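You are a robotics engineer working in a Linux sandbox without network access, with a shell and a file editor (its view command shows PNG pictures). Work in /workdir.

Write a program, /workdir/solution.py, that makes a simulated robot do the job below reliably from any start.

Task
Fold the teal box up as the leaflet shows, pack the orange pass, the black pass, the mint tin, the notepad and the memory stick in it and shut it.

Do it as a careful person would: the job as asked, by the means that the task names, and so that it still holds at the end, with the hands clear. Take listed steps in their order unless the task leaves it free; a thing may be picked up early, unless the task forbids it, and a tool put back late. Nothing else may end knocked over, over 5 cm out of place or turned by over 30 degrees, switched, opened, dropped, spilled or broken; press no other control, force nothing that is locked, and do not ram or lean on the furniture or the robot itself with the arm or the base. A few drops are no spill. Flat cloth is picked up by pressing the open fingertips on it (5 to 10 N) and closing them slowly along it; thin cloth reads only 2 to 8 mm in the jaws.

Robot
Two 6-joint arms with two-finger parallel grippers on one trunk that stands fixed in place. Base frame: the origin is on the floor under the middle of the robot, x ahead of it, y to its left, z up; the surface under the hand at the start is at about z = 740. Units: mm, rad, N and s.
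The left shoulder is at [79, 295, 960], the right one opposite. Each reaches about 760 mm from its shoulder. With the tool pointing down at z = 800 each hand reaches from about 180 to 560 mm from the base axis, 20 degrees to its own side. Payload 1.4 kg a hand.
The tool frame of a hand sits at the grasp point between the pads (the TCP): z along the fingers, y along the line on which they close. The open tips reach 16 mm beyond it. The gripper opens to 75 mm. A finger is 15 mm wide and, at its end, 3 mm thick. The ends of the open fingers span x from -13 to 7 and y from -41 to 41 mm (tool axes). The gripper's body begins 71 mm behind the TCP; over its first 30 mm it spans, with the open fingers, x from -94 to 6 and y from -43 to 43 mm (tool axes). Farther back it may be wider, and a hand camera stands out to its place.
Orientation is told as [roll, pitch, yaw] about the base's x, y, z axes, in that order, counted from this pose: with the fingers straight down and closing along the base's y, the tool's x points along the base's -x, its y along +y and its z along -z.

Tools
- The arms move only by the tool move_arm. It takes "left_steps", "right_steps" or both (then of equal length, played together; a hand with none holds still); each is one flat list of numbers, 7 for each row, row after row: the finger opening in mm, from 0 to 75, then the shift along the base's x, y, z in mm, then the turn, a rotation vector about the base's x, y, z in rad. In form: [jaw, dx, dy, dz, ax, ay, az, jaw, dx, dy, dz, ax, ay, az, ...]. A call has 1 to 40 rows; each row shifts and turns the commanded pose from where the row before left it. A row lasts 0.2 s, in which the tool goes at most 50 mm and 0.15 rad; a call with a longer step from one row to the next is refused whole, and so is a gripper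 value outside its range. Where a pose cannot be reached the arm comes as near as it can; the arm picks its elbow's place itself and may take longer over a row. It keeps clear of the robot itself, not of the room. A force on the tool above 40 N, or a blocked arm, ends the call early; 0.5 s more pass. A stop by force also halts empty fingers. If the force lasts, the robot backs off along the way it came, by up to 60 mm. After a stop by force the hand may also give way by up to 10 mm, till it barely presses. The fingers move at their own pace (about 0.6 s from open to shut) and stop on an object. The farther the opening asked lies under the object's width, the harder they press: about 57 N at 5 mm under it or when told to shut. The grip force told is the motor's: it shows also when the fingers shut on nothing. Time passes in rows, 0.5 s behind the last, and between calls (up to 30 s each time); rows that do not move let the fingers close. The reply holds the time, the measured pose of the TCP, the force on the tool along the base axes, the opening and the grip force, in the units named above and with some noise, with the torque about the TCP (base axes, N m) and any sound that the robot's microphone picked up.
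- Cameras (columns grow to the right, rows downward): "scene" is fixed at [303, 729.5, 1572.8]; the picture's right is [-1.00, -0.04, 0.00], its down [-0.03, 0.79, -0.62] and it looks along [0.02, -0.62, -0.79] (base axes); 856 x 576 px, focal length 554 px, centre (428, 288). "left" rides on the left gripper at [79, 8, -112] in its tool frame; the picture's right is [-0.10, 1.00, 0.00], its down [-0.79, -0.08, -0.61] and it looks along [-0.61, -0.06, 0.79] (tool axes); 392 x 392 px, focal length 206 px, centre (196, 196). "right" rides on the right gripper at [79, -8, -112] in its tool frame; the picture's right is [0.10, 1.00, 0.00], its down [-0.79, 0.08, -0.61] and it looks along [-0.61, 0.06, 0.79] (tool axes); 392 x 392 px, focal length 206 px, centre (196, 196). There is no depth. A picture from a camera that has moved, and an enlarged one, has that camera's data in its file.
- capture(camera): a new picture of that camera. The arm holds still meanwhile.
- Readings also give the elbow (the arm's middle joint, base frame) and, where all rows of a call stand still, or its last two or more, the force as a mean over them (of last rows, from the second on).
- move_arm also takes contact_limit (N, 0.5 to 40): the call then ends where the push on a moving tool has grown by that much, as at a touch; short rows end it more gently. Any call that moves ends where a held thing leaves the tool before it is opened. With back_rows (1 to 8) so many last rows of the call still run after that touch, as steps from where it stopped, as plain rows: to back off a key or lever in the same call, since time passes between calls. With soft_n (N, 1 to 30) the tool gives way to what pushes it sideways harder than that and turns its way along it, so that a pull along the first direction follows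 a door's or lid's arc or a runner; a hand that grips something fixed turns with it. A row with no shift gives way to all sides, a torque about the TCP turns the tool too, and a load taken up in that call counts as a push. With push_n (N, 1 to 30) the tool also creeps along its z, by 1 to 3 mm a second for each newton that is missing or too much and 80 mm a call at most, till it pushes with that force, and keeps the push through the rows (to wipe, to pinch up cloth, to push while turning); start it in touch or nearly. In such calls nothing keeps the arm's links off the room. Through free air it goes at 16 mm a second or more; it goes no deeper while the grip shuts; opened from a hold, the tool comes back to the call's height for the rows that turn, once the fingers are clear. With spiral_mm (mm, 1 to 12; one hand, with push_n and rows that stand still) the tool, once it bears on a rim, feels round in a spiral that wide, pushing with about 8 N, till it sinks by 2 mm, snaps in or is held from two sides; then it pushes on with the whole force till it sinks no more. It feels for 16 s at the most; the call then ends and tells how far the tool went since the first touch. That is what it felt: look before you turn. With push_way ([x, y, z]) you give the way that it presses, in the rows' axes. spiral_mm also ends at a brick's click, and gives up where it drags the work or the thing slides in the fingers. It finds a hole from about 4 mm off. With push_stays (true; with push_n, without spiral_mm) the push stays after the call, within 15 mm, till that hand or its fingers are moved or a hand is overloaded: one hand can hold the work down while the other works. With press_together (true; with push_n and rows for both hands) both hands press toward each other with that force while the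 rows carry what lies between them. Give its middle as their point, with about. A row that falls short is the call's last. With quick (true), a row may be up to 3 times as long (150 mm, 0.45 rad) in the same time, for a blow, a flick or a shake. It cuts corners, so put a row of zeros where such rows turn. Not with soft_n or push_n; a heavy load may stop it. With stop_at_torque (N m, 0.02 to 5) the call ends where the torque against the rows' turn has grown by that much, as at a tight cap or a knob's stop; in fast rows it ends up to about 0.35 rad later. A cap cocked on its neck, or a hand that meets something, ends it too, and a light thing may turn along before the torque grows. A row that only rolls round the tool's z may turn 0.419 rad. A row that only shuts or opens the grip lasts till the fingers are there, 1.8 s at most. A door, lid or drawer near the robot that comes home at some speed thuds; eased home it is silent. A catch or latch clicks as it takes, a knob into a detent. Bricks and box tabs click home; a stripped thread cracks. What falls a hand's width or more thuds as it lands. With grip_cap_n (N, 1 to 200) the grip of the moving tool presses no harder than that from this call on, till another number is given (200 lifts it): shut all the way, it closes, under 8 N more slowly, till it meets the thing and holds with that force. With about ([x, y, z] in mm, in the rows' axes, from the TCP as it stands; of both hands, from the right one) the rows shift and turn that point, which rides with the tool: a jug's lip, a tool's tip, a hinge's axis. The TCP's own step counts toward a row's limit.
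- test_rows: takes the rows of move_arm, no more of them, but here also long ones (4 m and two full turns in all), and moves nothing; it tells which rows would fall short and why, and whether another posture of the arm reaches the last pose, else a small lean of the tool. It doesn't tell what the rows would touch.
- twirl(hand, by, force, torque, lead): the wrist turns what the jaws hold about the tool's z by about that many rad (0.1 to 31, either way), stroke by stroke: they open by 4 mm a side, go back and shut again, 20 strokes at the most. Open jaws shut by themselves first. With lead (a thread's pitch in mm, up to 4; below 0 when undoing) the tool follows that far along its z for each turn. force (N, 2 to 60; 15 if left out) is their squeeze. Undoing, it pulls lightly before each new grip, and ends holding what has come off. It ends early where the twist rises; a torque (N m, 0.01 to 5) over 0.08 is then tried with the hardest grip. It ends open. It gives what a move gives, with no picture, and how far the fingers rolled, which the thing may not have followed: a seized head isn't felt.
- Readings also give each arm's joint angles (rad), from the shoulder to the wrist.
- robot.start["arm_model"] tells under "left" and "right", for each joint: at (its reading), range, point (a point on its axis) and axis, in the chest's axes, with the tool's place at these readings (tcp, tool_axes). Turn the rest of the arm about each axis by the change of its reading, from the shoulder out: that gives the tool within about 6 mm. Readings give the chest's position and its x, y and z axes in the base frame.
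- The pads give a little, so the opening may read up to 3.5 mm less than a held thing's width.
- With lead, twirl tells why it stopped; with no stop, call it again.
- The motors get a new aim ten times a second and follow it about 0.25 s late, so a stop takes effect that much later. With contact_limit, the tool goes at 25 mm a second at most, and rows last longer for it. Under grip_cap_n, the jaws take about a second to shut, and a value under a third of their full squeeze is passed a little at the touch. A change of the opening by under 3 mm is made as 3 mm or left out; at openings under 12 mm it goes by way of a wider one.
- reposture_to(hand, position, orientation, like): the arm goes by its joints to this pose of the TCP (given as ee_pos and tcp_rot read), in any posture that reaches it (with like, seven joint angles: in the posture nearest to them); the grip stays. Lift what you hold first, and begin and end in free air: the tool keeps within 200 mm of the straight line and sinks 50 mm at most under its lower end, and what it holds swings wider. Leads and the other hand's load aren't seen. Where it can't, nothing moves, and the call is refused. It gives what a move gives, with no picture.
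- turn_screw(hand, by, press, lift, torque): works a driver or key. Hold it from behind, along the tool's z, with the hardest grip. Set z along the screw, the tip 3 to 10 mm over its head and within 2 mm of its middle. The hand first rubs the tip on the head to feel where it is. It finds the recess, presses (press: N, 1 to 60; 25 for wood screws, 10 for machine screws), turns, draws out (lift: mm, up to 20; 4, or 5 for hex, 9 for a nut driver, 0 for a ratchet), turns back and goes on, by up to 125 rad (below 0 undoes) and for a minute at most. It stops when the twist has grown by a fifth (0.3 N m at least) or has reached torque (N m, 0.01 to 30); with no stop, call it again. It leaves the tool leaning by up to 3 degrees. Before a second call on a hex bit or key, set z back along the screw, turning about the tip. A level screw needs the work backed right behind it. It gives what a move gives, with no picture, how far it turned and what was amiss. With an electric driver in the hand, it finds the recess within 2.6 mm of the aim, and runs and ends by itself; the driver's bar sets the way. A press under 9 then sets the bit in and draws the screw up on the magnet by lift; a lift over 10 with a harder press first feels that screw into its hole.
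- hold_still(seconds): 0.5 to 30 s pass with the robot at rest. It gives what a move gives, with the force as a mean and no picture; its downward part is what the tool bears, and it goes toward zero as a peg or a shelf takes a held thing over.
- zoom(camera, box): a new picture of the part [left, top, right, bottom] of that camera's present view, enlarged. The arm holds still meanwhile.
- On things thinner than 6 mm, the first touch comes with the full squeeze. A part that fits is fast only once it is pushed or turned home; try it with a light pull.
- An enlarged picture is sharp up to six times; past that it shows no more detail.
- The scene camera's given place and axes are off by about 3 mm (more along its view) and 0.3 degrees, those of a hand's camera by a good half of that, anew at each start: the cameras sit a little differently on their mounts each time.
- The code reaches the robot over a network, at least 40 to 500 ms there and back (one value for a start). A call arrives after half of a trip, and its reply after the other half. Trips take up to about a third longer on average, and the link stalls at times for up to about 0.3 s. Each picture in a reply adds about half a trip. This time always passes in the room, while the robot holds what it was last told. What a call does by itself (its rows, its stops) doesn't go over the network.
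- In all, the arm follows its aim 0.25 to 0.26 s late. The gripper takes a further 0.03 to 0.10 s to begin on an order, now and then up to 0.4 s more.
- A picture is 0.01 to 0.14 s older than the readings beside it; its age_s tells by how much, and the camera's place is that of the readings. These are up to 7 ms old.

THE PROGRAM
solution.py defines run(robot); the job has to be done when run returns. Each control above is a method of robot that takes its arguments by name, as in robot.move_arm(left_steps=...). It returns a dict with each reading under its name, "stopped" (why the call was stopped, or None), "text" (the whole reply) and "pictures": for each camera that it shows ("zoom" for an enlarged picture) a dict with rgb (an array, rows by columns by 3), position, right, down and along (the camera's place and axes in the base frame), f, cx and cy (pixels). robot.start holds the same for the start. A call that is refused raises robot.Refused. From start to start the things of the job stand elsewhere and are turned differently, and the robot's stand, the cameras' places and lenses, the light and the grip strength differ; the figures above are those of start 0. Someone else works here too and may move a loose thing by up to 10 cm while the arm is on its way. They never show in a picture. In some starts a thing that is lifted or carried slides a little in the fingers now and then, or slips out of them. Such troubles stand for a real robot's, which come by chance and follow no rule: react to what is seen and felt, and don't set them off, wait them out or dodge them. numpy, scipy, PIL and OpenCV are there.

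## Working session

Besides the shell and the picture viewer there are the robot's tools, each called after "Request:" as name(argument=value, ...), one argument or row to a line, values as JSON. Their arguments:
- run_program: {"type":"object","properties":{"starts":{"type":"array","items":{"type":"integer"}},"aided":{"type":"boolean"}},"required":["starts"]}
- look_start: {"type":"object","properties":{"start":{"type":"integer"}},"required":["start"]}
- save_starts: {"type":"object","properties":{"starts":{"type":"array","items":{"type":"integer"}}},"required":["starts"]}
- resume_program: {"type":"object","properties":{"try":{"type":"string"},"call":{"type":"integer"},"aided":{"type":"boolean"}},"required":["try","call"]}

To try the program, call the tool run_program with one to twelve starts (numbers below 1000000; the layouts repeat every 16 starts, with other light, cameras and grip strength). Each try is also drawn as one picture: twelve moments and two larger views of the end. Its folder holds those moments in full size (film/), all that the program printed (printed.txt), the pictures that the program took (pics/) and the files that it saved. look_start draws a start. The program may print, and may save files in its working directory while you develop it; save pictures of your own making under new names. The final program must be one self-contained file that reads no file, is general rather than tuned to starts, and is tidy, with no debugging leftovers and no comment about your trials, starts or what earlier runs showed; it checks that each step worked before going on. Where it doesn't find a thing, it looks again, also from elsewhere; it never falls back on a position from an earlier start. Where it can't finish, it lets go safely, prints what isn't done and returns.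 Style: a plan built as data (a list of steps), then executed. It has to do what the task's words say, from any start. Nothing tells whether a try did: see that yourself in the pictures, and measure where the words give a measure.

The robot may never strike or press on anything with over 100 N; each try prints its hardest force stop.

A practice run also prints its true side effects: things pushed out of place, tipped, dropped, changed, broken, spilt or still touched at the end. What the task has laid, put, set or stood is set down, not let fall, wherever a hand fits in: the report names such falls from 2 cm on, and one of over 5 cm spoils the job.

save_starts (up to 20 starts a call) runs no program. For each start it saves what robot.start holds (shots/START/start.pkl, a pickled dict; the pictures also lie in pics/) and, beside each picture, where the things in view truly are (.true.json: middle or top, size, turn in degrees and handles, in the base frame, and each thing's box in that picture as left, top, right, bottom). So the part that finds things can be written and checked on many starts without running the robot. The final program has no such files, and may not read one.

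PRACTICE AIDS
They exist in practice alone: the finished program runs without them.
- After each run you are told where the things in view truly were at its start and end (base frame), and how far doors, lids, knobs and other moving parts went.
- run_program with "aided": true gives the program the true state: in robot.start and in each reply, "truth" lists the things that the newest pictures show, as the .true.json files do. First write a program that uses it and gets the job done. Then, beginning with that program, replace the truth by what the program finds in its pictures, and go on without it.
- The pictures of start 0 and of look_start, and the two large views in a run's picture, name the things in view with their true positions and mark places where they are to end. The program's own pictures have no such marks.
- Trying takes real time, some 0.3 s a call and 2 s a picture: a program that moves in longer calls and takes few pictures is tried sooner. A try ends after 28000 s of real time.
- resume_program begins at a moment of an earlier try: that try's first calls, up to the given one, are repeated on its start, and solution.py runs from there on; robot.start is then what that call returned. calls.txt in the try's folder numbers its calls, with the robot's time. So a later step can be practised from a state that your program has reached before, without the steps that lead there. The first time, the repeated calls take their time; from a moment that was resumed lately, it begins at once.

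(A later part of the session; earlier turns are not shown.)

View /tmp/p116.png

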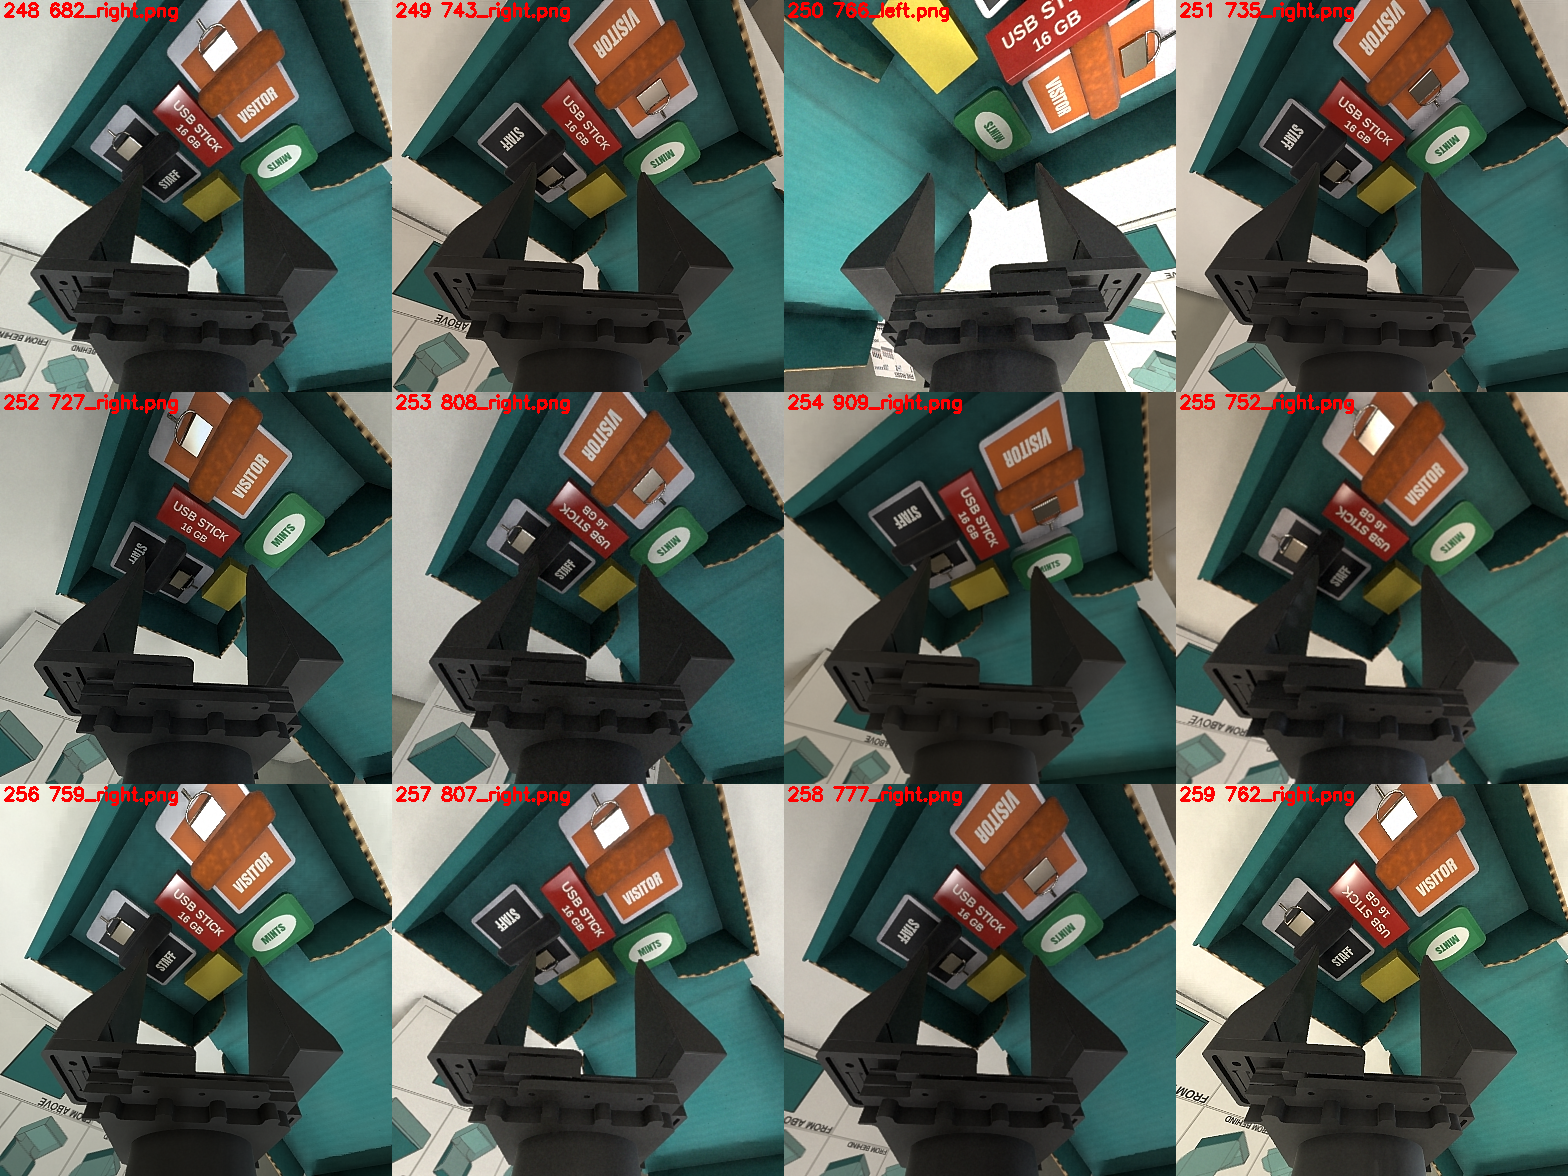

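```bash
cd /workdir; sed -n 1,32p solution.py; grep -n "#" solution.py | cut -c1-170; grep -n -i "start [0-9]\|trial\|earlier run\|debug\|print(" solution.py; tail -62 solution.py
```

```text
"""Folds the teal box up, packs the five things in it and shuts it.

The program first finds the flat box and learns the errors of its arms and cameras from pictures of it. Then it works through
PLAN, at the end of this file. For each step it picks the stroke that leaves the arms most room (sliding the box if need be),
makes it, and looks at the result; a step that fell short is done again.

Lengths are in mm, forces in N and the creases' angles in degrees. A pose or a frame is a 4 x 4 matrix in the base's axes.
"""

import contextlib
import copy
import functools
import itertools
import re
from dataclasses import dataclass
from typing import NamedTuple

import cv2
import numpy as np
from numpy.lib.stride_tricks import sliding_window_view
from scipy.optimize import least_squares
from scipy.spatial.distance import cdist
from scipy.spatial.transform import Rotation

HANDS = ("left", "right")
TABLE = 740.0
CARD = 3.0
DOWN = np.diag([-1.0, 1.0, -1.0])
TIP = np.array([0, 0, 16.0])
UP = np.array([0, 0, 1.0])
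FREE = np.zeros(3)

34:# ---------------------------------------------------------------- geometry
153:# ---------------------------------------------------------------- pictures
193:# ---------------------------------------------------------------- arms
204:    # joint zeros, shift and lean of the shoulder, shift and turn of the camera, more sag in joints 2 to 4
419:# ---------------------------------------------------------------- the box
429:# Each panel: its parent, the middle of its crease and its heading in the parent's axes, and its outline in its own
430:# axes (x away from the crease, z toward the inside of the box).
513:# ---------------------------------------------------------------- keeping clear
528:# The closed fingers' edges: x and half thickness at each z of the tool.
643:# ---------------------------------------------------------------- choosing and making moves
646:# back, aside and up, and how far the shoulder lifts the whole arm (rad)
851:# ---------------------------------------------------------------- seeing the box in any state
1066:# ---------------------------------------------------------------- finding the blank and the leaflet, and the robot's own errors
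1158:# ---------------------------------------------------------------- finding the loose things and the leaflet
1160:# Each thing's hue (None for black), and the blocks of it that have this colour: lowest and highest corner.
1181:                # Lettering may cut a bay into a plain block's patch.
1238:# ---------------------------------------------------------------- looking
1423:# ---------------------------------------------------------------- ways to work on the box
1578:    # the jaws' yaw, where the fingertips go, the width, a dislike
1623:# ---------------------------------------------------------------- getting the box and the hands ready
1832:            # A poor match can only confirm the place; failing that, it takes two close looks that agree.
1849:# ---------------------------------------------------------------- the steps
2029:        # the front wall's angle, the bend of its top, the spot on the inner wall, the tool's lean, the other finger's gap and its push
2047:            # the fingertips' place and height, their swing outward and along the wall, the pace, the jaws
2129:        # The fingertips have to get under the lid's end, so they aim low.
2212:        # the fingertips' place before the front wall and their height, their push, their pace
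2299:# A step that comes a second time is looked at afresh, and done again only if it has come undone.
601:def footprint(name, frame):
629:                and min(box.distances(footprint(name, frame)).min() for box in boxes) < margin]
1666:        things = {name: footprint(name, frame) for name, frame in room.things.items() if frame[2, 3] == TABLE}
1752:            points = footprint(name, frame)
1797:        load = put(inv(take.pose), footprint(name, room.things[name]))
2178:        u, v, _ = put(inv(room.box.frame), footprint(self.name, room.things[self.name])).T
2183:            points = footprint(self.name, self.goals(frame)[0][0])
2330:        print(f"Not done: {', '.join(f'{type(step).__name__} {step.name}' for step in plan)}; {trouble}.")
WINGS = [
    Fold("right lid wing", peak=157, enough=87),
    Fold("left lid wing", peak=161, enough=87),
]
# A step that comes a second time is looked at afresh, and done again only if it has come undone.
PLAN = [
    *[Fetch(step.name) for step in PACKING],
    Fold("right side", peak=112, enough=50, ahead=1),
    Push("right side", peak=155, enough=86),
    Fold("left side", peak=112, enough=50, ahead=1),
    Push("left side", peak=155, enough=86),
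    *EARS,
    Fold("wall top", peak=112, enough=48, ahead=6),
    *EARS,
    RaiseFront("front wall", peak=80, enough=25),
    RollIn("front wall", enough=265),
    *WINGS,
    Fold("lid flap", peak=133, enough=72),
    *WINGS,
    RaiseBack("back wall", peak=58, enough=8, ahead=12),
    StandBack("back wall", enough=28),
    *PACKING,
    *PACKING,
    Shut("lid", enough=174),
    SetBack("box", enough=12),
    Shut("lid", enough=170),
]


def run(robot):
    job, plan = Job(robot), copy.deepcopy(PLAN)
    try:
        job.eyes.survey()
        execute(job, plan)
    except Exception as trouble:
        print(f"Not done: {', '.join(f'{type(step).__name__} {step.name}' for step in plan)}; {trouble}.")
        job.hands.retreat()


def execute(job, plan):
    """Takes the steps off the plan as they get done."""
    while plan:
        step = plan[0]
        job.content, job.failed = 0.55, []
        job.ahead = [coming for coming in plan[1:1 + step.ahead] if coming not in job.done]
        doubtful = step in job.done
        for _ in range(step.tries):
            try:
                if doubtful:
                    step.check(job, {})
                if step.lack(job.room) <= 0:
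                    break
                doubtful = False
                step.do(job)
            except Trouble:
                doubtful = True
                job.failed += job.chosen
                job.hands.retreat()
        if step.lack(job.room) > step.slack:
            raise Trouble(f"the {step.name} doesn't stay as it should")
        job.done.append(plan.pop(0))
    job.hands.only()
```

Request:
run_program(
  starts=[260,261,262,263,264,265,266,267,268,269,270,271],
)

```text
start 260: the program ran to its end; ended at 118 s after 64 calls; force stops 0; side effects: none; picture: runs/119_start260/film.png
truly, at the start (base frame, mm): teal box middle [522.0, -85.0, 741.0], turned 32.0 degrees; orange pass middle [418.0, -334.0, 748.0], turned 51.0 degrees; teal box inside top [521.0, -84.0, 743.0], turned 32.0 degrees; black pass middle [631.0, -383.0, 748.0], turned 0.0 degrees; mint tin middle [536.0, 287.0, 749.0], turned -44.0 degrees; notepad middle [651.0, 494.0, 749.0], turned -43.0 degrees; memory stick middle [446.0, 491.0, 749.0], turned 15.0 degrees; green lanyard head middle [450.0, -739.0, 795.0], turned -90.0 degrees; teal box left front ear middle [470.0, -255.0, 741.0], turned to -0.0 degrees (shut 90.0, open 0.0); long lanyard rest middle [441.0, -815.0, 765.0], turned -90.0 degrees; teal box left side middle [408.0, -155.0, 741.0], turned to 0.0 degrees (shut 90.0, open 0.0); teal box lid flap middle [344.0, 204.0, 741.0], turned to 0.0 degrees (shut 90.0, open 0.0); teal box inner wall middle [615.0, -236.0, 741.0], turned to -0.0 degrees (shut 90.0, open 0.0); teal box wall top middle [599.0, -211.0, 741.0], turned to -0.0 degrees (shut 90.0, open 0.0); teal box front wall middle [584.0, -186.0, 741.0], turned to -0.0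 degrees (shut 90.0, open 0.0)
truly, at the end (base frame, mm): teal box middle [522.0, -85.0, 741.0], turned 32.0 degrees; orange pass middle [418.0, -334.0, 748.0], turned 51.0 degrees; teal box inside top [521.0, -84.0, 743.0], turned 32.0 degrees; black pass middle [631.0, -383.0, 748.0], turned 0.0 degrees; mint tin middle [536.0, 287.0, 749.0], turned -44.0 degrees; notepad middle [651.0, 494.0, 749.0], turned -43.0 degrees; memory stick middle [446.0, 491.0, 749.0], turned 15.0 degrees; teal box inner wall middle [615.0, -236.0, 741.0], turned to -0.0 degrees (shut 90.0, open 0.0); teal box wall top middle [599.0, -211.0, 741.0], turned to -0.0 degrees (shut 90.0, open 0.0); teal box left front ear middle [470.0, -255.0, 741.0], turned to -0.0 degrees (shut 90.0, open 0.0); teal box front wall middle [584.0, -186.0, 741.0], turned to -0.0 degrees (shut 90.0, open 0.0); teal box right front ear middle [697.0, -115.0, 741.0], turned to -0.0 degrees (shut 90.0, open 0.0); teal box left side middle [408.0, -155.0, 741.0], turned to 0.0 degrees (shut 90.0, open 0.0); teal box lid flap middle [344.0, 204.0, 741.0], turned to 0.0 degrees (shut 90.0, open 0.0); teal box right lid wing middle [503.0, 179.0, 741.0], turned to 0.0 degrees (shut 90.0, open 0.0); teal box right side middle [635.0, -15.0, 741.0], turned to 0.0 degrees (shut 90.0, open 0.0)
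truly, parts that move: teal box left front ear turns from 90 (shut) to 0 (open) degrees: -0 at the start, -0 to -0 on the way, -0 at the end; teal box left side turns from 90 (shut) to 0 (open) degrees: 0 at the start, 0 to 0 on the way, 0 at the end; teal box lid flap turns from 90 (shut) to 0 (open) degrees: 0 at the start, 0 to 0 on the way, 0 at the end; teal box inner wall turns from 90 (shut) to 0 (open) degrees: -0 at the start, -0 to -0 on the way, -0 at the end; teal box wall top turns from 90 (shut) to 0 (open) degrees: -0 at the start, -0 to -0 on the way, -0 at the end; teal box front wall turns from 90 (shut) to 0 (open) degrees: -0 at the start, -0 to -0 on the way, -0 at the end; teal box right lid wing turns from 90 (shut) to 0 (open) degrees: 0 at the start, 0 to 0 on the way, 0 at the end; teal box lid turns from 90 (shut) to 0 (open) degrees: -0 at the start, -0 to -0 on the way, -0 at the end
Not done: Fetch orange pass, Fetch black pass, Fetch mint tin, Fetch notepad, Fetch memory stick, Fold right side, Push right side, Fold left side, Push left side, Push left front ear, Push left back ear, Push right front ear, Push right back ear, Fold wall top, Push left front ear, Push left back ear, Push right front ear, Push right back ear, RaiseFront front wall, RollIn front wall, Fold right lid wing, Fold left lid wing, Fold lid flap, Fold right lid wing, Fold left lid wing, RaiseBack back wall, StandBack back wall, Pack orange pass, Pack black pass, Pack mint tin, Pack notepad, Pack memory stick, Pack orange pass, Pack black pass, Pack mint tin, Pack notepad, Pack memory stick, Shut lid, SetBack box, Shut lid; 'Fetch' object has no attribute 'slack'.

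start 261: the program ran to its end; ended at 89 s after 64 calls; force stops 0; side effects: none; picture: runs/119_start261/film.png
truly, at the start (base frame, mm): teal box middle [357.0, -60.0, 741.0], turned 4.0 degrees; orange pass middle [246.0, -398.0, 748.0], turned 159.0 degrees; teal box inside top [357.0, -59.0, 743.0], turned 4.0 degrees; black pass middle [498.0, -349.0, 748.0], turned 16.0 degrees; mint tin middle [267.0, 475.0, 749.0], turned -72.0 degrees; notepad middle [470.0, 320.0, 749.0], turned 128.0 degrees; memory stick middle [345.0, 509.0, 749.0], turned 81.0 degrees; teal box lid middle [343.0, 170.0, 741.0], turned to 0.0 degrees (shut 90.0, open 0.0); teal box left lid wing middle [220.0, 166.0, 741.0], turned to 0.0 degrees (shut 90.0, open 0.0); teal box back wall middle [350.0, 58.0, 741.0], turned to -0.0 degrees (shut 90.0, open 0.0); teal box left back ear middle [217.0, 48.0, 741.0], turned to 0.0 degrees (shut 90.0, open 0.0); teal box lid flap middle [336.0, 279.0, 741.0], turned to 0.0 degrees (shut 90.0, open 0.0); teal box right lid wing middle [465.0, 182.0, 741.0], turned to 0.0 degrees (shut 90.0, open 0.0); teal box inner wall middle [369.0, -238.0, 741.0], turned to -0.0 degrees (shut 90.0, open 0.0); teal box right back ear middle [483.0, 65.0, 741.0], turned to 0.0 degrees (shut 90.0, open 0.0); teal box wall top middle [367.0, -208.0, 741.0], turned to -0.0 degrees (shut 90.0, open 0.0)
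truly, at the end (base frame, mm): teal box middle [357.0, -60.0, 741.0], turned 4.0 degrees; orange pass middle [246.0, -398.0, 748.0], turned 159.0 degrees; teal box inside top [357.0, -59.0, 743.0], turned 4.0 degrees; black pass middle [498.0, -349.0, 748.0], turned 16.0 degrees; mint tin middle [267.0, 475.0, 749.0], turned -72.0 degrees; notepad middle [470.0, 320.0, 749.0], turned 128.0 degrees; memory stick middle [345.0, 509.0, 749.0], turned 81.0 degrees; teal box inner wall middle [369.0, -238.0, 741.0], turned to -0.0 degrees (shut 90.0, open 0.0); teal box right front ear middle [498.0, -169.0, 741.0], turned to -0.0 degrees (shut 90.0, open 0.0); teal box wall top middle [367.0, -208.0, 741.0], turned to -0.0 degrees (shut 90.0, open 0.0); teal box front wall middle [365.0, -178.0, 741.0], turned to -0.0 degrees (shut 90.0, open 0.0); teal box lid flap middle [336.0, 279.0, 741.0], turned to 0.0 degrees (shut 90.0, open 0.0); teal box right side middle [490.0, -52.0, 741.0], turned to 0.0 degrees (shut 90.0, open 0.0); teal box left front ear middle [232.0, -186.0, 741.0], turned to -0.0 degrees (shut 90.0, open 0.0); welcome box leaflet middle [703.0, -37.0, 873.0], turned -87.0 degrees; teal box lid middle [343.0, 170.0, 741.0], turned to 0.0 degrees (shut 90.0, open 0.0)
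truly, parts that move: teal box lid turns from 90 (shut) to 0 (open) degrees: 0 at the start, 0 to 0 on the way, 0 at the end; teal box left lid wing turns from 90 (shut) to 0 (open) degrees: 0 at the start, 0 to 0 on the way, 0 at the end; teal box back wall turns from 90 (shut) to 0 (open) degrees: -0 at the start, -0 to -0 on the way, -0 at the end; teal box left back ear turns from 90 (shut) to 0 (open) degrees: 0 at the start, 0 to 0 on the way, 0 at the end; teal box lid flap turns from 90 (shut) to 0 (open) degrees: 0 at the start, 0 to 0 on the way, 0 at the end; teal box right lid wing turns from 90 (shut) to 0 (open) degrees: 0 at the start, 0 to 0 on the way, 0 at the end; teal box inner wall turns from 90 (shut) to 0 (open) degrees: -0 at the start, -0 to -0 on the way, -0 at the end; teal box right back ear turns from 90 (shut) to 0 (open) degrees: 0 at the start, 0 to 0 on the way, 0 at the end
Not done: Fetch orange pass, Fetch black pass, Fetch mint tin, Fetch notepad, Fetch memory stick, Fold right side, Push right side, Fold left side, Push left side, Push left front ear, Push left back ear, Push right front ear, Push right back ear, Fold wall top, Push left front ear, Push left back ear, Push right front ear, Push right back ear, RaiseFront front wall, RollIn front wall, Fold right lid wing, Fold left lid wing, Fold lid flap, Fold right lid wing, Fold left lid wing, RaiseBack back wall, StandBack back wall, Pack orange pass, Pack black pass, Pack mint tin, Pack notepad, Pack memory stick, Pack orange pass, Pack black pass, Pack mint tin, Pack notepad, Pack memory stick, Shut lid, SetBack box, Shut lid; 'Fetch' object has no attribute 'slack'.

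start 262: the program ran to its end; ended at 120 s after 68 calls; force stops 0; side effects: none; picture: runs/119_start262/film.png
truly, at the start (base frame, mm): teal box middle [509.0, 59.0, 741.0], turned 13.0 degrees; orange pass middle [446.0, -266.0, 748.0], turned 48.0 degrees; teal box inside top [508.0, 60.0, 743.0], turned 13.0 degrees; black pass middle [682.0, -235.0, 748.0], turned -95.0 degrees; mint tin middle [541.0, 587.0, 749.0], turned -12.0 degrees; notepad middle [449.0, 536.0, 749.0], turned -7.0 degrees; memory stick middle [704.0, 374.0, 749.0], turned 113.0 degrees; teal box left lid wing middle [336.0, 259.0, 741.0], turned to 0.0 degrees (shut 90.0, open 0.0); teal box lid middle [456.0, 284.0, 741.0], turned to 0.0 degrees (shut 90.0, open 0.0); teal box left back ear middle [352.0, 143.0, 741.0], turned to 0.0 degrees (shut 90.0, open 0.0); teal box lid flap middle [431.0, 389.0, 741.0], turned to 0.0 degrees (shut 90.0, open 0.0); teal box back wall middle [482.0, 174.0, 741.0], turned to -0.0 degrees (shut 90.0, open 0.0); teal box right lid wing middle [575.0, 315.0, 741.0], turned to 0.0 degrees (shut 90.0, open 0.0); teal box left side middle [379.0, 28.0, 741.0], turned to 0.0 degrees (shut 90.0, open 0.0); green lanyard head middle [450.0, -689.0, 795.0], turned -90.0 degrees; teal box right back ear middle [611.0, 203.0, 741.0], turned to 0.0 degrees (shut 90.0, open 0.0)
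truly, at the end (base frame, mm): teal box middle [509.0, 59.0, 741.0], turned 13.0 degrees; orange pass middle [446.0, -266.0, 748.0], turned 48.0 degrees; teal box inside top [508.0, 60.0, 743.0], turned 13.0 degrees; black pass middle [682.0, -235.0, 748.0], turned -95.0 degrees; mint tin middle [541.0, 587.0, 749.0], turned -12.0 degrees; notepad middle [449.0, 536.0, 749.0], turned -7.0 degrees; memory stick middle [704.0, 374.0, 749.0], turned 113.0 degrees; teal box right lid wing middle [575.0, 315.0, 741.0], turned to 0.0 degrees (shut 90.0, open 0.0); teal box inner wall middle [549.0, -114.0, 741.0], turned to -0.0 degrees (shut 90.0, open 0.0); teal box right back ear middle [611.0, 203.0, 741.0], turned to 0.0 degrees (shut 90.0, open 0.0); teal box wall top middle [542.0, -86.0, 741.0], turned to -0.0 degrees (shut 90.0, open 0.0); teal box front wall middle [535.0, -57.0, 741.0], turned to -0.0 degrees (shut 90.0, open 0.0); teal box right front ear middle [665.0, -26.0, 741.0], turned to -0.0 degrees (shut 90.0, open 0.0); teal box lid middle [456.0, 284.0, 741.0], turned to 0.0 degrees (shut 90.0, open 0.0); teal box lid flap middle [431.0, 389.0, 741.0], turned to 0.0 degrees (shut 90.0, open 0.0); teal box back wall middle [482.0, 174.0, 741.0], turned to -0.0 degrees (shut 90.0, open 0.0)
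truly, parts that move: teal box left lid wing turns from 90 (shut) to 0 (open) degrees: 0 at the start, 0 to 0 on the way, 0 at the end; teal box lid turns from 90 (shut) to 0 (open) degrees: 0 at the start, 0 to 0 on the way, 0 at the end; teal box left back ear turns from 90 (shut) to 0 (open) degrees: 0 at the start, 0 to 0 on the way, 0 at the end; teal box lid flap turns from 90 (shut) to 0 (open) degrees: 0 at the start, 0 to 0 on the way, 0 at the end; teal box back wall turns from 90 (shut) to 0 (open) degrees: -0 at the start, -0 to -0 on the way, -0 at the end; teal box right lid wing turns from 90 (shut) to 0 (open) degrees: 0 at the start, 0 to 0 on the way, 0 at the end; teal box left side turns from 90 (shut) to 0 (open) degrees: 0 at the start, 0 to 0 on the way, 0 at the end; teal box right back ear turns from 90 (shut) to 0 (open) degrees: 0 at the start, 0 to 0 on the way, 0 at the end
Not done: Fetch orange pass, Fetch black pass, Fetch mint tin, Fetch notepad, Fetch memory stick, Fold right side, Push right side, Fold left side, Push left side, Push left front ear, Push left back ear, Push right front ear, Push right back ear, Fold wall top, Push left front ear, Push left back ear, Push right front ear, Push right back ear, RaiseFront front wall, RollIn front wall, Fold right lid wing, Fold left lid wing, Fold lid flap, Fold right lid wing, Fold left lid wing, RaiseBack back wall, StandBack back wall, Pack orange pass, Pack black pass, Pack mint tin, Pack notepad, Pack memory stick, Pack orange pass, Pack black pass, Pack mint tin, Pack notepad, Pack memory stick, Shut lid, SetBack box, Shut lid; 'Fetch' object has no attribute 'slack'.

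start 263: the program ran to its end; ended at 78 s after 64 calls; force stops 0; side effects: none; picture: runs/119_start263/film.png
truly, at the start (base frame, mm): teal box middle [475.0, -81.0, 741.0], turned -1.0 degrees; orange pass middle [337.0, -441.0, 748.0], turned 43.0 degrees; teal box inside top [475.0, -80.0, 743.0], turned -1.0 degrees; black pass middle [495.0, -419.0, 748.0], turned 125.0 degrees; mint tin middle [306.0, 386.0, 749.0], turned -19.0 degrees; notepad middle [485.0, 536.0, 749.0], turned 55.0 degrees; memory stick middle [650.0, 455.0, 749.0], turned 15.0 degrees; teal box left lid wing middle [357.0, 156.0, 741.0], turned to 0.0 degrees (shut 90.0, open 0.0); green lanyard head middle [350.0, -739.0, 795.0], turned -90.0 degrees; teal box left back ear middle [344.0, 39.0, 741.0], turned to 0.0 degrees (shut 90.0, open 0.0); teal box inner wall middle [472.0, -259.0, 741.0], turned to -0.0 degrees (shut 90.0, open 0.0); teal box lid middle [480.0, 150.0, 741.0], turned to 0.0 degrees (shut 90.0, open 0.0); teal box lid flap middle [482.0, 258.0, 741.0], turned to 0.0 degrees (shut 90.0, open 0.0); teal box wall top middle [472.0, -229.0, 741.0], turned to -0.0 degrees (shut 90.0, open 0.0); teal box left front ear middle [340.0, -196.0, 741.0], turned to -0.0 degrees (shut 90.0, open 0.0); teal box back wall middle [477.0, 37.0, 741.0], turned to -0.0 degrees (shut 90.0, open 0.0)
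truly, at the end (base frame, mm): teal box middle [475.0, -81.0, 741.0], turned -1.0 degrees; orange pass middle [337.0, -441.0, 748.0], turned 43.0 degrees; teal box inside top [475.0, -80.0, 743.0], turned -1.0 degrees; black pass middle [495.0, -419.0, 748.0], turned 125.0 degrees; notepad middle [485.0, 536.0, 749.0], turned 55.0 degrees; memory stick middle [650.0, 455.0, 749.0], turned 15.0 degrees; teal box inner wall middle [472.0, -259.0, 741.0], turned to -0.0 degrees (shut 90.0, open 0.0); teal box wall top middle [472.0, -229.0, 741.0], turned to -0.0 degrees (shut 90.0, open 0.0); teal box front wall middle [473.0, -200.0, 741.0], turned to -0.0 degrees (shut 90.0, open 0.0); teal box lid flap middle [482.0, 258.0, 741.0], turned to 0.0 degrees (shut 90.0, open 0.0); teal box right front ear middle [606.0, -201.0, 741.0], turned to -0.0 degrees (shut 90.0, open 0.0); teal box left front ear middle [340.0, -196.0, 741.0], turned to -0.0 degrees (shut 90.0, open 0.0); teal box right lid wing middle [602.0, 151.0, 741.0], turned to 0.0 degrees (shut 90.0, open 0.0); teal box lid middle [480.0, 150.0, 741.0], turned to 0.0 degrees (shut 90.0, open 0.0); teal box right side middle [608.0, -84.0, 741.0], turned to 0.0 degrees (shut 90.0, open 0.0); green lanyard head middle [350.0, -739.0, 795.0], turned -90.0 degrees
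truly, parts that move: teal box left lid wing turns from 90 (shut) to 0 (open) degrees: 0 at the start, 0 to 0 on the way, 0 at the end; teal box left back ear turns from 90 (shut) to 0 (open) degrees: 0 at the start, 0 to 0 on the way, 0 at the end; teal box inner wall turns from 90 (shut) to 0 (open) degrees: -0 at the start, -0 to -0 on the way, -0 at the end; teal box lid turns from 90 (shut) to 0 (open) degrees: 0 at the start, 0 to 0 on the way, 0 at the end; teal box lid flap turns from 90 (shut) to 0 (open) degrees: 0 at the start, 0 to 0 on the way, 0 at the end; teal box wall top turns from 90 (shut) to 0 (open) degrees: -0 at the start, -0 to -0 on the way, -0 at the end; teal box left front ear turns from 90 (shut) to 0 (open) degrees: -0 at the start, -0 to -0 on the way, -0 at the end; teal box back wall turns from 90 (shut) to 0 (open) degrees: -0 at the start, -0 to -0 on the way, -0 at the end
Not done: Fetch orange pass, Fetch black pass, Fetch mint tin, Fetch notepad, Fetch memory stick, Fold right side, Push right side, Fold left side, Push left side, Push left front ear, Push left back ear, Push right front ear, Push right back ear, Fold wall top, Push left front ear, Push left back ear, Push right front ear, Push right back ear, RaiseFront front wall, RollIn front wall, Fold right lid wing, Fold left lid wing, Fold lid flap, Fold right lid wing, Fold left lid wing, RaiseBack back wall, StandBack back wall, Pack orange pass, Pack black pass, Pack mint tin, Pack notepad, Pack memory stick, Pack orange pass, Pack black pass, Pack mint tin, Pack notepad, Pack memory stick, Shut lid, SetBack box, Shut lid; 'Fetch' object has no attribute 'slack'.

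start 264: the program ran to its end; ended at 94 s after 66 calls; force stops 0; side effects: none; picture: runs/119_start264/film.png
truly, at the start (base frame, mm): teal box middle [386.0, -141.0, 741.0], turned -8.0 degrees; orange pass middle [384.0, -517.0, 748.0], turned -167.0 degrees; teal box inside top [386.0, -140.0, 743.0], turned -8.0 degrees; black pass middle [596.0, -453.0, 748.0], turned 81.0 degrees; mint tin middle [267.0, 304.0, 749.0], turned 138.0 degrees; notepad middle [480.0, 345.0, 749.0], turned -95.0 degrees; memory stick middle [617.0, 251.0, 749.0], turned -170.0 degrees; teal box wall top middle [364.0, -288.0, 741.0], turned to -0.0 degrees (shut 90.0, open 0.0); teal box front wall middle [369.0, -258.0, 741.0], turned to -0.0 degrees (shut 90.0, open 0.0); teal box inner wall middle [360.0, -317.0, 741.0], turned to -0.0 degrees (shut 90.0, open 0.0); teal box right front ear middle [500.0, -277.0, 741.0], turned to -0.0 degrees (shut 90.0, open 0.0); teal box left front ear middle [237.0, -239.0, 741.0], turned to -0.0 degrees (shut 90.0, open 0.0); teal box right side middle [517.0, -160.0, 741.0], turned to 0.0 degrees (shut 90.0, open 0.0); teal box left side middle [254.0, -122.0, 741.0], turned to 0.0 degrees (shut 90.0, open 0.0); teal box back wall middle [402.0, -24.0, 741.0], turned to -0.0 degrees (shut 90.0, open 0.0); teal box right back ear middle [534.0, -44.0, 741.0], turned to 0.0 degrees (shut 90.0, open 0.0)
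truly, at the end (base frame, mm): teal box middle [386.0, -141.0, 741.0], turned -8.0 degrees; orange pass middle [384.0, -517.0, 748.0], turned -167.0 degrees; teal box inside top [386.0, -140.0, 743.0], turned -8.0 degrees; black pass middle [596.0, -453.0, 748.0], turned 81.0 degrees; mint tin middle [267.0, 304.0, 749.0], turned 138.0 degrees; notepad middle [480.0, 345.0, 749.0], turned -95.0 degrees; memory stick middle [617.0, 251.0, 749.0], turned -170.0 degrees; teal box lid flap middle [434.0, 195.0, 741.0], turned to 0.0 degrees (shut 90.0, open 0.0); teal box right front ear middle [500.0, -277.0, 741.0], turned to -0.0 degrees (shut 90.0, open 0.0); teal box right lid wing middle [540.0, 74.0, 741.0], turned to 0.0 degrees (shut 90.0, open 0.0); teal box lid middle [418.0, 88.0, 741.0], turned to 0.0 degrees (shut 90.0, open 0.0); teal box inner wall middle [360.0, -317.0, 741.0], turned to -0.0 degrees (shut 90.0, open 0.0); teal box wall top middle [364.0, -288.0, 741.0], turned to -0.0 degrees (shut 90.0, open 0.0); teal box front wall middle [369.0, -258.0, 741.0], turned to -0.0 degrees (shut 90.0, open 0.0); teal box right side middle [517.0, -160.0, 741.0], turned to 0.0 degrees (shut 90.0, open 0.0); welcome box leaflet middle [751.0, -176.0, 873.0], turned -85.0 degrees
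truly, parts that move: teal box wall top turns from 90 (shut) to 0 (open) degrees: -0 at the start, -0 to -0 on the way, -0 at the end; teal box front wall turns from 90 (shut) to 0 (open) degrees: -0 at the start, -0 to -0 on the way, -0 at the end; teal box inner wall turns from 90 (shut) to 0 (open) degrees: -0 at the start, -0 to -0 on the way, -0 at the end; teal box right front ear turns from 90 (shut) to 0 (open) degrees: -0 at the start, -0 to -0 on the way, -0 at the end; teal box left front ear turns from 90 (shut) to 0 (open) degrees: -0 at the start, -0 to -0 on the way, -0 at the end; teal box right side turns from 90 (shut) to 0 (open) degrees: 0 at the start, 0 to 0 on the way, 0 at the end; teal box left side turns from 90 (shut) to 0 (open) degrees: 0 at the start, 0 to 0 on the way, 0 at the end; teal box back wall turns from 90 (shut) to 0 (open) degrees: -0 at the start, -0 to -0 on the way, -0 at the end
Not done: Fetch orange pass, Fetch black pass, Fetch mint tin, Fetch notepad, Fetch memory stick, Fold right side, Push right side, Fold left side, Push left side, Push left front ear, Push left back ear, Push right front ear, Push right back ear, Fold wall top, Push left front ear, Push left back ear, Push right front ear, Push right back ear, RaiseFront front wall, RollIn front wall, Fold right lid wing, Fold left lid wing, Fold lid flap, Fold right lid wing, Fold left lid wing, RaiseBack back wall, StandBack back wall, Pack orange pass, Pack black pass, Pack mint tin, Pack notepad, Pack memory stick, Pack orange pass, Pack black pass, Pack mint tin, Pack notepad, Pack memory stick, Shut lid, SetBack box, Shut lid; 'Fetch' object has no attribute 'slack'.

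start 265: the program ran to its end; ended at 110 s after 79 calls; force stops 0; side effects: none; picture: runs/119_start265/film.png
truly, at the start (base frame, mm): teal box middle [445.0, -4.0, 741.0], turned -12.0 degrees; orange pass middle [350.0, -358.0, 748.0], turned -114.0 degrees; teal box inside top [445.0, -2.0, 743.0], turned -12.0 degrees; black pass middle [497.0, -427.0, 748.0], turned 24.0 degrees; mint tin middle [320.0, 384.0, 749.0], turned 46.0 degrees; notepad middle [396.0, 506.0, 749.0], turned 95.0 degrees; memory stick middle [506.0, 429.0, 749.0], turned 133.0 degrees; teal box left lid wing middle [373.0, 251.0, 741.0], turned to 0.0 degrees (shut 90.0, open 0.0); teal box left back ear middle [338.0, 138.0, 741.0], turned to 0.0 degrees (shut 90.0, open 0.0); teal box lid middle [492.0, 222.0, 741.0], turned to 0.0 degrees (shut 90.0, open 0.0); teal box back wall middle [469.0, 112.0, 741.0], turned to -0.0 degrees (shut 90.0, open 0.0); teal box left side middle [314.0, 23.0, 741.0], turned to 0.0 degrees (shut 90.0, open 0.0); teal box lid flap middle [514.0, 328.0, 741.0], turned to 0.0 degrees (shut 90.0, open 0.0); green lanyard head middle [350.0, -739.0, 795.0], turned -90.0 degrees; teal box right lid wing middle [613.0, 200.0, 741.0], turned to 0.0 degrees (shut 90.0, open 0.0); teal box inner wall middle [408.0, -178.0, 741.0], turned to -0.0 degrees (shut 90.0, open 0.0)
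truly, at the end (base frame, mm): teal box middle [445.0, -4.0, 741.0], turned -12.0 degrees; orange pass middle [350.0, -358.0, 748.0], turned -114.0 degrees; teal box inside top [445.0, -2.0, 743.0], turned -12.0 degrees; black pass middle [497.0, -427.0, 748.0], turned 24.0 degrees; mint tin middle [320.0, 384.0, 749.0], turned 46.0 degrees; notepad middle [396.0, 506.0, 749.0], turned 95.0 degrees; memory stick middle [506.0, 429.0, 749.0], turned 133.0 degrees; teal box lid flap middle [514.0, 328.0, 741.0], turned to 0.0 degrees (shut 90.0, open 0.0); teal box lid middle [492.0, 222.0, 741.0], turned to 0.0 degrees (shut 90.0, open 0.0); teal box left lid wing middle [373.0, 251.0, 741.0], turned to 0.0 degrees (shut 90.0, open 0.0); teal box right lid wing middle [613.0, 200.0, 741.0], turned to 0.0 degrees (shut 90.0, open 0.0); teal box inner wall middle [408.0, -178.0, 741.0], turned to -0.0 degrees (shut 90.0, open 0.0); teal box right front ear middle [551.0, -146.0, 741.0], turned to -0.0 degrees (shut 90.0, open 0.0); teal box wall top middle [414.0, -149.0, 741.0], turned to -0.0 degrees (shut 90.0, open 0.0); teal box front wall middle [420.0, -120.0, 741.0], turned to -0.0 degrees (shut 90.0, open 0.0); teal box back wall middle [469.0, 112.0, 741.0], turned to -0.0 degrees (shut 90.0, open 0.0)
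truly, parts that move: teal box left lid wing turns from 90 (shut) to 0 (open) degrees: 0 at the start, 0 to 0 on the way, 0 at the end; teal box left back ear turns from 90 (shut) to 0 (open) degrees: 0 at the start, 0 to 0 on the way, 0 at the end; teal box lid turns from 90 (shut) to 0 (open) degrees: 0 at the start, 0 to 0 on the way, 0 at the end; teal box back wall turns from 90 (shut) to 0 (open) degrees: -0 at the start, -0 to -0 on the way, -0 at the end; teal box left side turns from 90 (shut) to 0 (open) degrees: 0 at the start, 0 to 0 on the way, 0 at the end; teal box lid flap turns from 90 (shut) to 0 (open) degrees: 0 at the start, 0 to 0 on the way, 0 at the end; teal box right lid wing turns from 90 (shut) to 0 (open) degrees: 0 at the start, 0 to 0 on the way, 0 at the end; teal box inner wall turns from 90 (shut) to 0 (open) degrees: -0 at the start, -0 to -0 on the way, -0 at the end
Not done: Fetch orange pass, Fetch black pass, Fetch mint tin, Fetch notepad, Fetch memory stick, Fold right side, Push right side, Fold left side, Push left side, Push left front ear, Push left back ear, Push right front ear, Push right back ear, Fold wall top, Push left front ear, Push left back ear, Push right front ear, Push right back ear, RaiseFront front wall, RollIn front wall, Fold right lid wing, Fold left lid wing, Fold lid flap, Fold right lid wing, Fold left lid wing, RaiseBack back wall, StandBack back wall, Pack orange pass, Pack black pass, Pack mint tin, Pack notepad, Pack memory stick, Pack orange pass, Pack black pass, Pack mint tin, Pack notepad, Pack memory stick, Shut lid, SetBack box, Shut lid; 'Fetch' object has no attribute 'slack'.

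start 266: the program ran to its end; ended at 81 s after 65 calls; force stops 0; side effects: none; picture: runs/119_start266/film.png
truly, at the start (base frame, mm): teal box middle [425.0, 141.0, 741.0], turned 143.0 degrees; orange pass middle [414.0, -241.0, 748.0], turned -172.0 degrees; teal box inside top [424.0, 139.0, 743.0], turned 143.0 degrees; black pass middle [616.0, -221.0, 748.0], turned -101.0 degrees; mint tin middle [332.0, 510.0, 749.0], turned -69.0 degrees; notepad middle [540.0, 431.0, 749.0], turned -12.0 degrees; memory stick middle [427.0, 521.0, 749.0], turned 106.0 degrees; teal box right front ear middle [391.0, 315.0, 741.0], turned to 0.0 degrees (shut 90.0, open 0.0); teal box right side middle [319.0, 222.0, 741.0], turned to 0.0 degrees (shut 90.0, open 0.0); teal box right back ear middle [248.0, 128.0, 741.0], turned to 0.0 degrees (shut 90.0, open 0.0); teal box lid flap middle [219.0, -129.0, 741.0], turned to 0.0 degrees (shut 90.0, open 0.0); teal box left lid wing middle [381.0, -120.0, 741.0], turned to 0.0 degrees (shut 90.0, open 0.0); teal box front wall middle [497.0, 235.0, 741.0], turned to -0.0 degrees (shut 90.0, open 0.0); green lanyard head middle [350.0, -689.0, 795.0], turned -90.0 degrees; teal box wall top middle [515.0, 259.0, 741.0], turned to -0.0 degrees (shut 90.0, open 0.0); teal box inner wall middle [533.0, 282.0, 741.0], turned to -0.0 degrees (shut 90.0, open 0.0)
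truly, at the end (base frame, mm): teal box middle [425.0, 141.0, 741.0], turned 143.0 degrees; orange pass middle [414.0, -241.0, 748.0], turned -172.0 degrees; teal box inside top [424.0, 139.0, 743.0], turned 143.0 degrees; black pass middle [616.0, -221.0, 748.0], turned -101.0 degrees; mint tin middle [332.0, 510.0, 749.0], turned -69.0 degrees; notepad middle [540.0, 431.0, 749.0], turned -12.0 degrees; memory stick middle [427.0, 521.0, 749.0], turned 106.0 degrees; teal box right front ear middle [391.0, 315.0, 741.0], turned to 0.0 degrees (shut 90.0, open 0.0); teal box left back ear middle [460.0, -33.0, 741.0], turned to 0.0 degrees (shut 90.0, open 0.0); teal box left lid wing middle [381.0, -120.0, 741.0], turned to 0.0 degrees (shut 90.0, open 0.0); teal box inner wall middle [533.0, 282.0, 741.0], turned to -0.0 degrees (shut 90.0, open 0.0); teal box wall top middle [515.0, 259.0, 741.0], turned to -0.0 degrees (shut 90.0, open 0.0); teal box left side middle [531.0, 60.0, 741.0], turned to 0.0 degrees (shut 90.0, open 0.0); teal box front wall middle [497.0, 235.0, 741.0], turned to -0.0 degrees (shut 90.0, open 0.0); teal box right side middle [319.0, 222.0, 741.0], turned to 0.0 degrees (shut 90.0, open 0.0); teal box lid middle [285.0, -43.0, 741.0], turned to -0.0 degrees (shut 90.0, open 0.0)
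truly, parts that move: teal box right front ear turns from 90 (shut) to 0 (open) degrees: 0 at the start, 0 to 0 on the way, 0 at the end; teal box right side turns from 90 (shut) to 0 (open) degrees: 0 at the start, 0 to 0 on the way, 0 at the end; teal box right back ear turns from 90 (shut) to 0 (open) degrees: 0 at the start, 0 to 0 on the way, 0 at the end; teal box lid flap turns from 90 (shut) to 0 (open) degrees: 0 at the start, 0 to 0 on the way, 0 at the end; teal box left lid wing turns from 90 (shut) to 0 (open) degrees: 0 at the start, 0 to 0 on the way, 0 at the end; teal box front wall turns from 90 (shut) to 0 (open) degrees: -0 at the start, -0 to -0 on the way, -0 at the end; teal box wall top turns from 90 (shut) to 0 (open) degrees: -0 at the start, -0 to -0 on the way, -0 at the end; teal box inner wall turns from 90 (shut) to 0 (open) degrees: -0 at the start, -0 to -0 on the way, -0 at the end
Not done: Fetch orange pass, Fetch black pass, Fetch mint tin, Fetch notepad, Fetch memory stick, Fold right side, Push right side, Fold left side, Push left side, Push left front ear, Push left back ear, Push right front ear, Push right back ear, Fold wall top, Push left front ear, Push left back ear, Push right front ear, Push right back ear, RaiseFront front wall, RollIn front wall, Fold right lid wing, Fold left lid wing, Fold lid flap, Fold right lid wing, Fold left lid wing, RaiseBack back wall, StandBack back wall, Pack orange pass, Pack black pass, Pack mint tin, Pack notepad, Pack memory stick, Pack orange pass, Pack black pass, Pack mint tin, Pack notepad, Pack memory stick, Shut lid, SetBack box, Shut lid; 'Fetch' object has no attribute 'slack'.

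start 267: the program ran to its end; ended at 93 s after 64 calls; force stops 0; side effects: none; picture: runs/119_start267/film.png
truly, at the start (base frame, mm): teal box middle [326.0, -21.0, 741.0], turned 3.0 degrees; orange pass middle [248.0, -390.0, 748.0], turned -22.0 degrees; teal box inside top [326.0, -19.0, 743.0], turned 3.0 degrees; black pass middle [375.0, -315.0, 748.0], turned -23.0 degrees; mint tin middle [506.0, 480.0, 749.0], turned 124.0 degrees; notepad middle [488.0, 349.0, 749.0], turned 118.0 degrees; memory stick middle [324.0, 481.0, 749.0], turned 124.0 degrees; teal box front wall middle [331.0, -139.0, 741.0], turned to -0.0 degrees (shut 90.0, open 0.0); teal box wall top middle [332.0, -169.0, 741.0], turned to -0.0 degrees (shut 90.0, open 0.0); teal box inner wall middle [334.0, -198.0, 741.0], turned to -0.0 degrees (shut 90.0, open 0.0); teal box left side middle [193.0, -26.0, 741.0], turned to 0.0 degrees (shut 90.0, open 0.0); teal box left front ear middle [198.0, -144.0, 741.0], turned to -0.0 degrees (shut 90.0, open 0.0); teal box right side middle [459.0, -15.0, 741.0], turned to 0.0 degrees (shut 90.0, open 0.0); teal box right front ear middle [464.0, -132.0, 741.0], turned to -0.0 degrees (shut 90.0, open 0.0); teal box back wall middle [321.0, 98.0, 741.0], turned to -0.0 degrees (shut 90.0, open 0.0); teal box left back ear middle [188.0, 91.0, 741.0], turned to 0.0 degrees (shut 90.0, open 0.0)
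truly, at the end (base frame, mm): teal box middle [326.0, -21.0, 741.0], turned 3.0 degrees; orange pass middle [248.0, -390.0, 748.0], turned -22.0 degrees; teal box inside top [326.0, -19.0, 743.0], turned 3.0 degrees; black pass middle [375.0, -315.0, 748.0], turned -23.0 degrees; mint tin middle [506.0, 480.0, 749.0], turned 124.0 degrees; notepad middle [488.0, 349.0, 749.0], turned 118.0 degrees; memory stick middle [324.0, 481.0, 749.0], turned 124.0 degrees; teal box inner wall middle [334.0, -198.0, 741.0], turned to -0.0 degrees (shut 90.0, open 0.0); teal box wall top middle [332.0, -169.0, 741.0], turned to -0.0 degrees (shut 90.0, open 0.0); teal box lid flap middle [311.0, 319.0, 741.0], turned to 0.0 degrees (shut 90.0, open 0.0); teal box front wall middle [331.0, -139.0, 741.0], turned to -0.0 degrees (shut 90.0, open 0.0); teal box right front ear middle [464.0, -132.0, 741.0], turned to -0.0 degrees (shut 90.0, open 0.0); teal box left front ear middle [198.0, -144.0, 741.0], turned to -0.0 degrees (shut 90.0, open 0.0); teal box lid middle [316.0, 210.0, 741.0], turned to 0.0 degrees (shut 90.0, open 0.0); teal box right lid wing middle [438.0, 219.0, 741.0], turned to 0.0 degrees (shut 90.0, open 0.0); teal box right side middle [459.0, -15.0, 741.0], turned to 0.0 degrees (shut 90.0, open 0.0)
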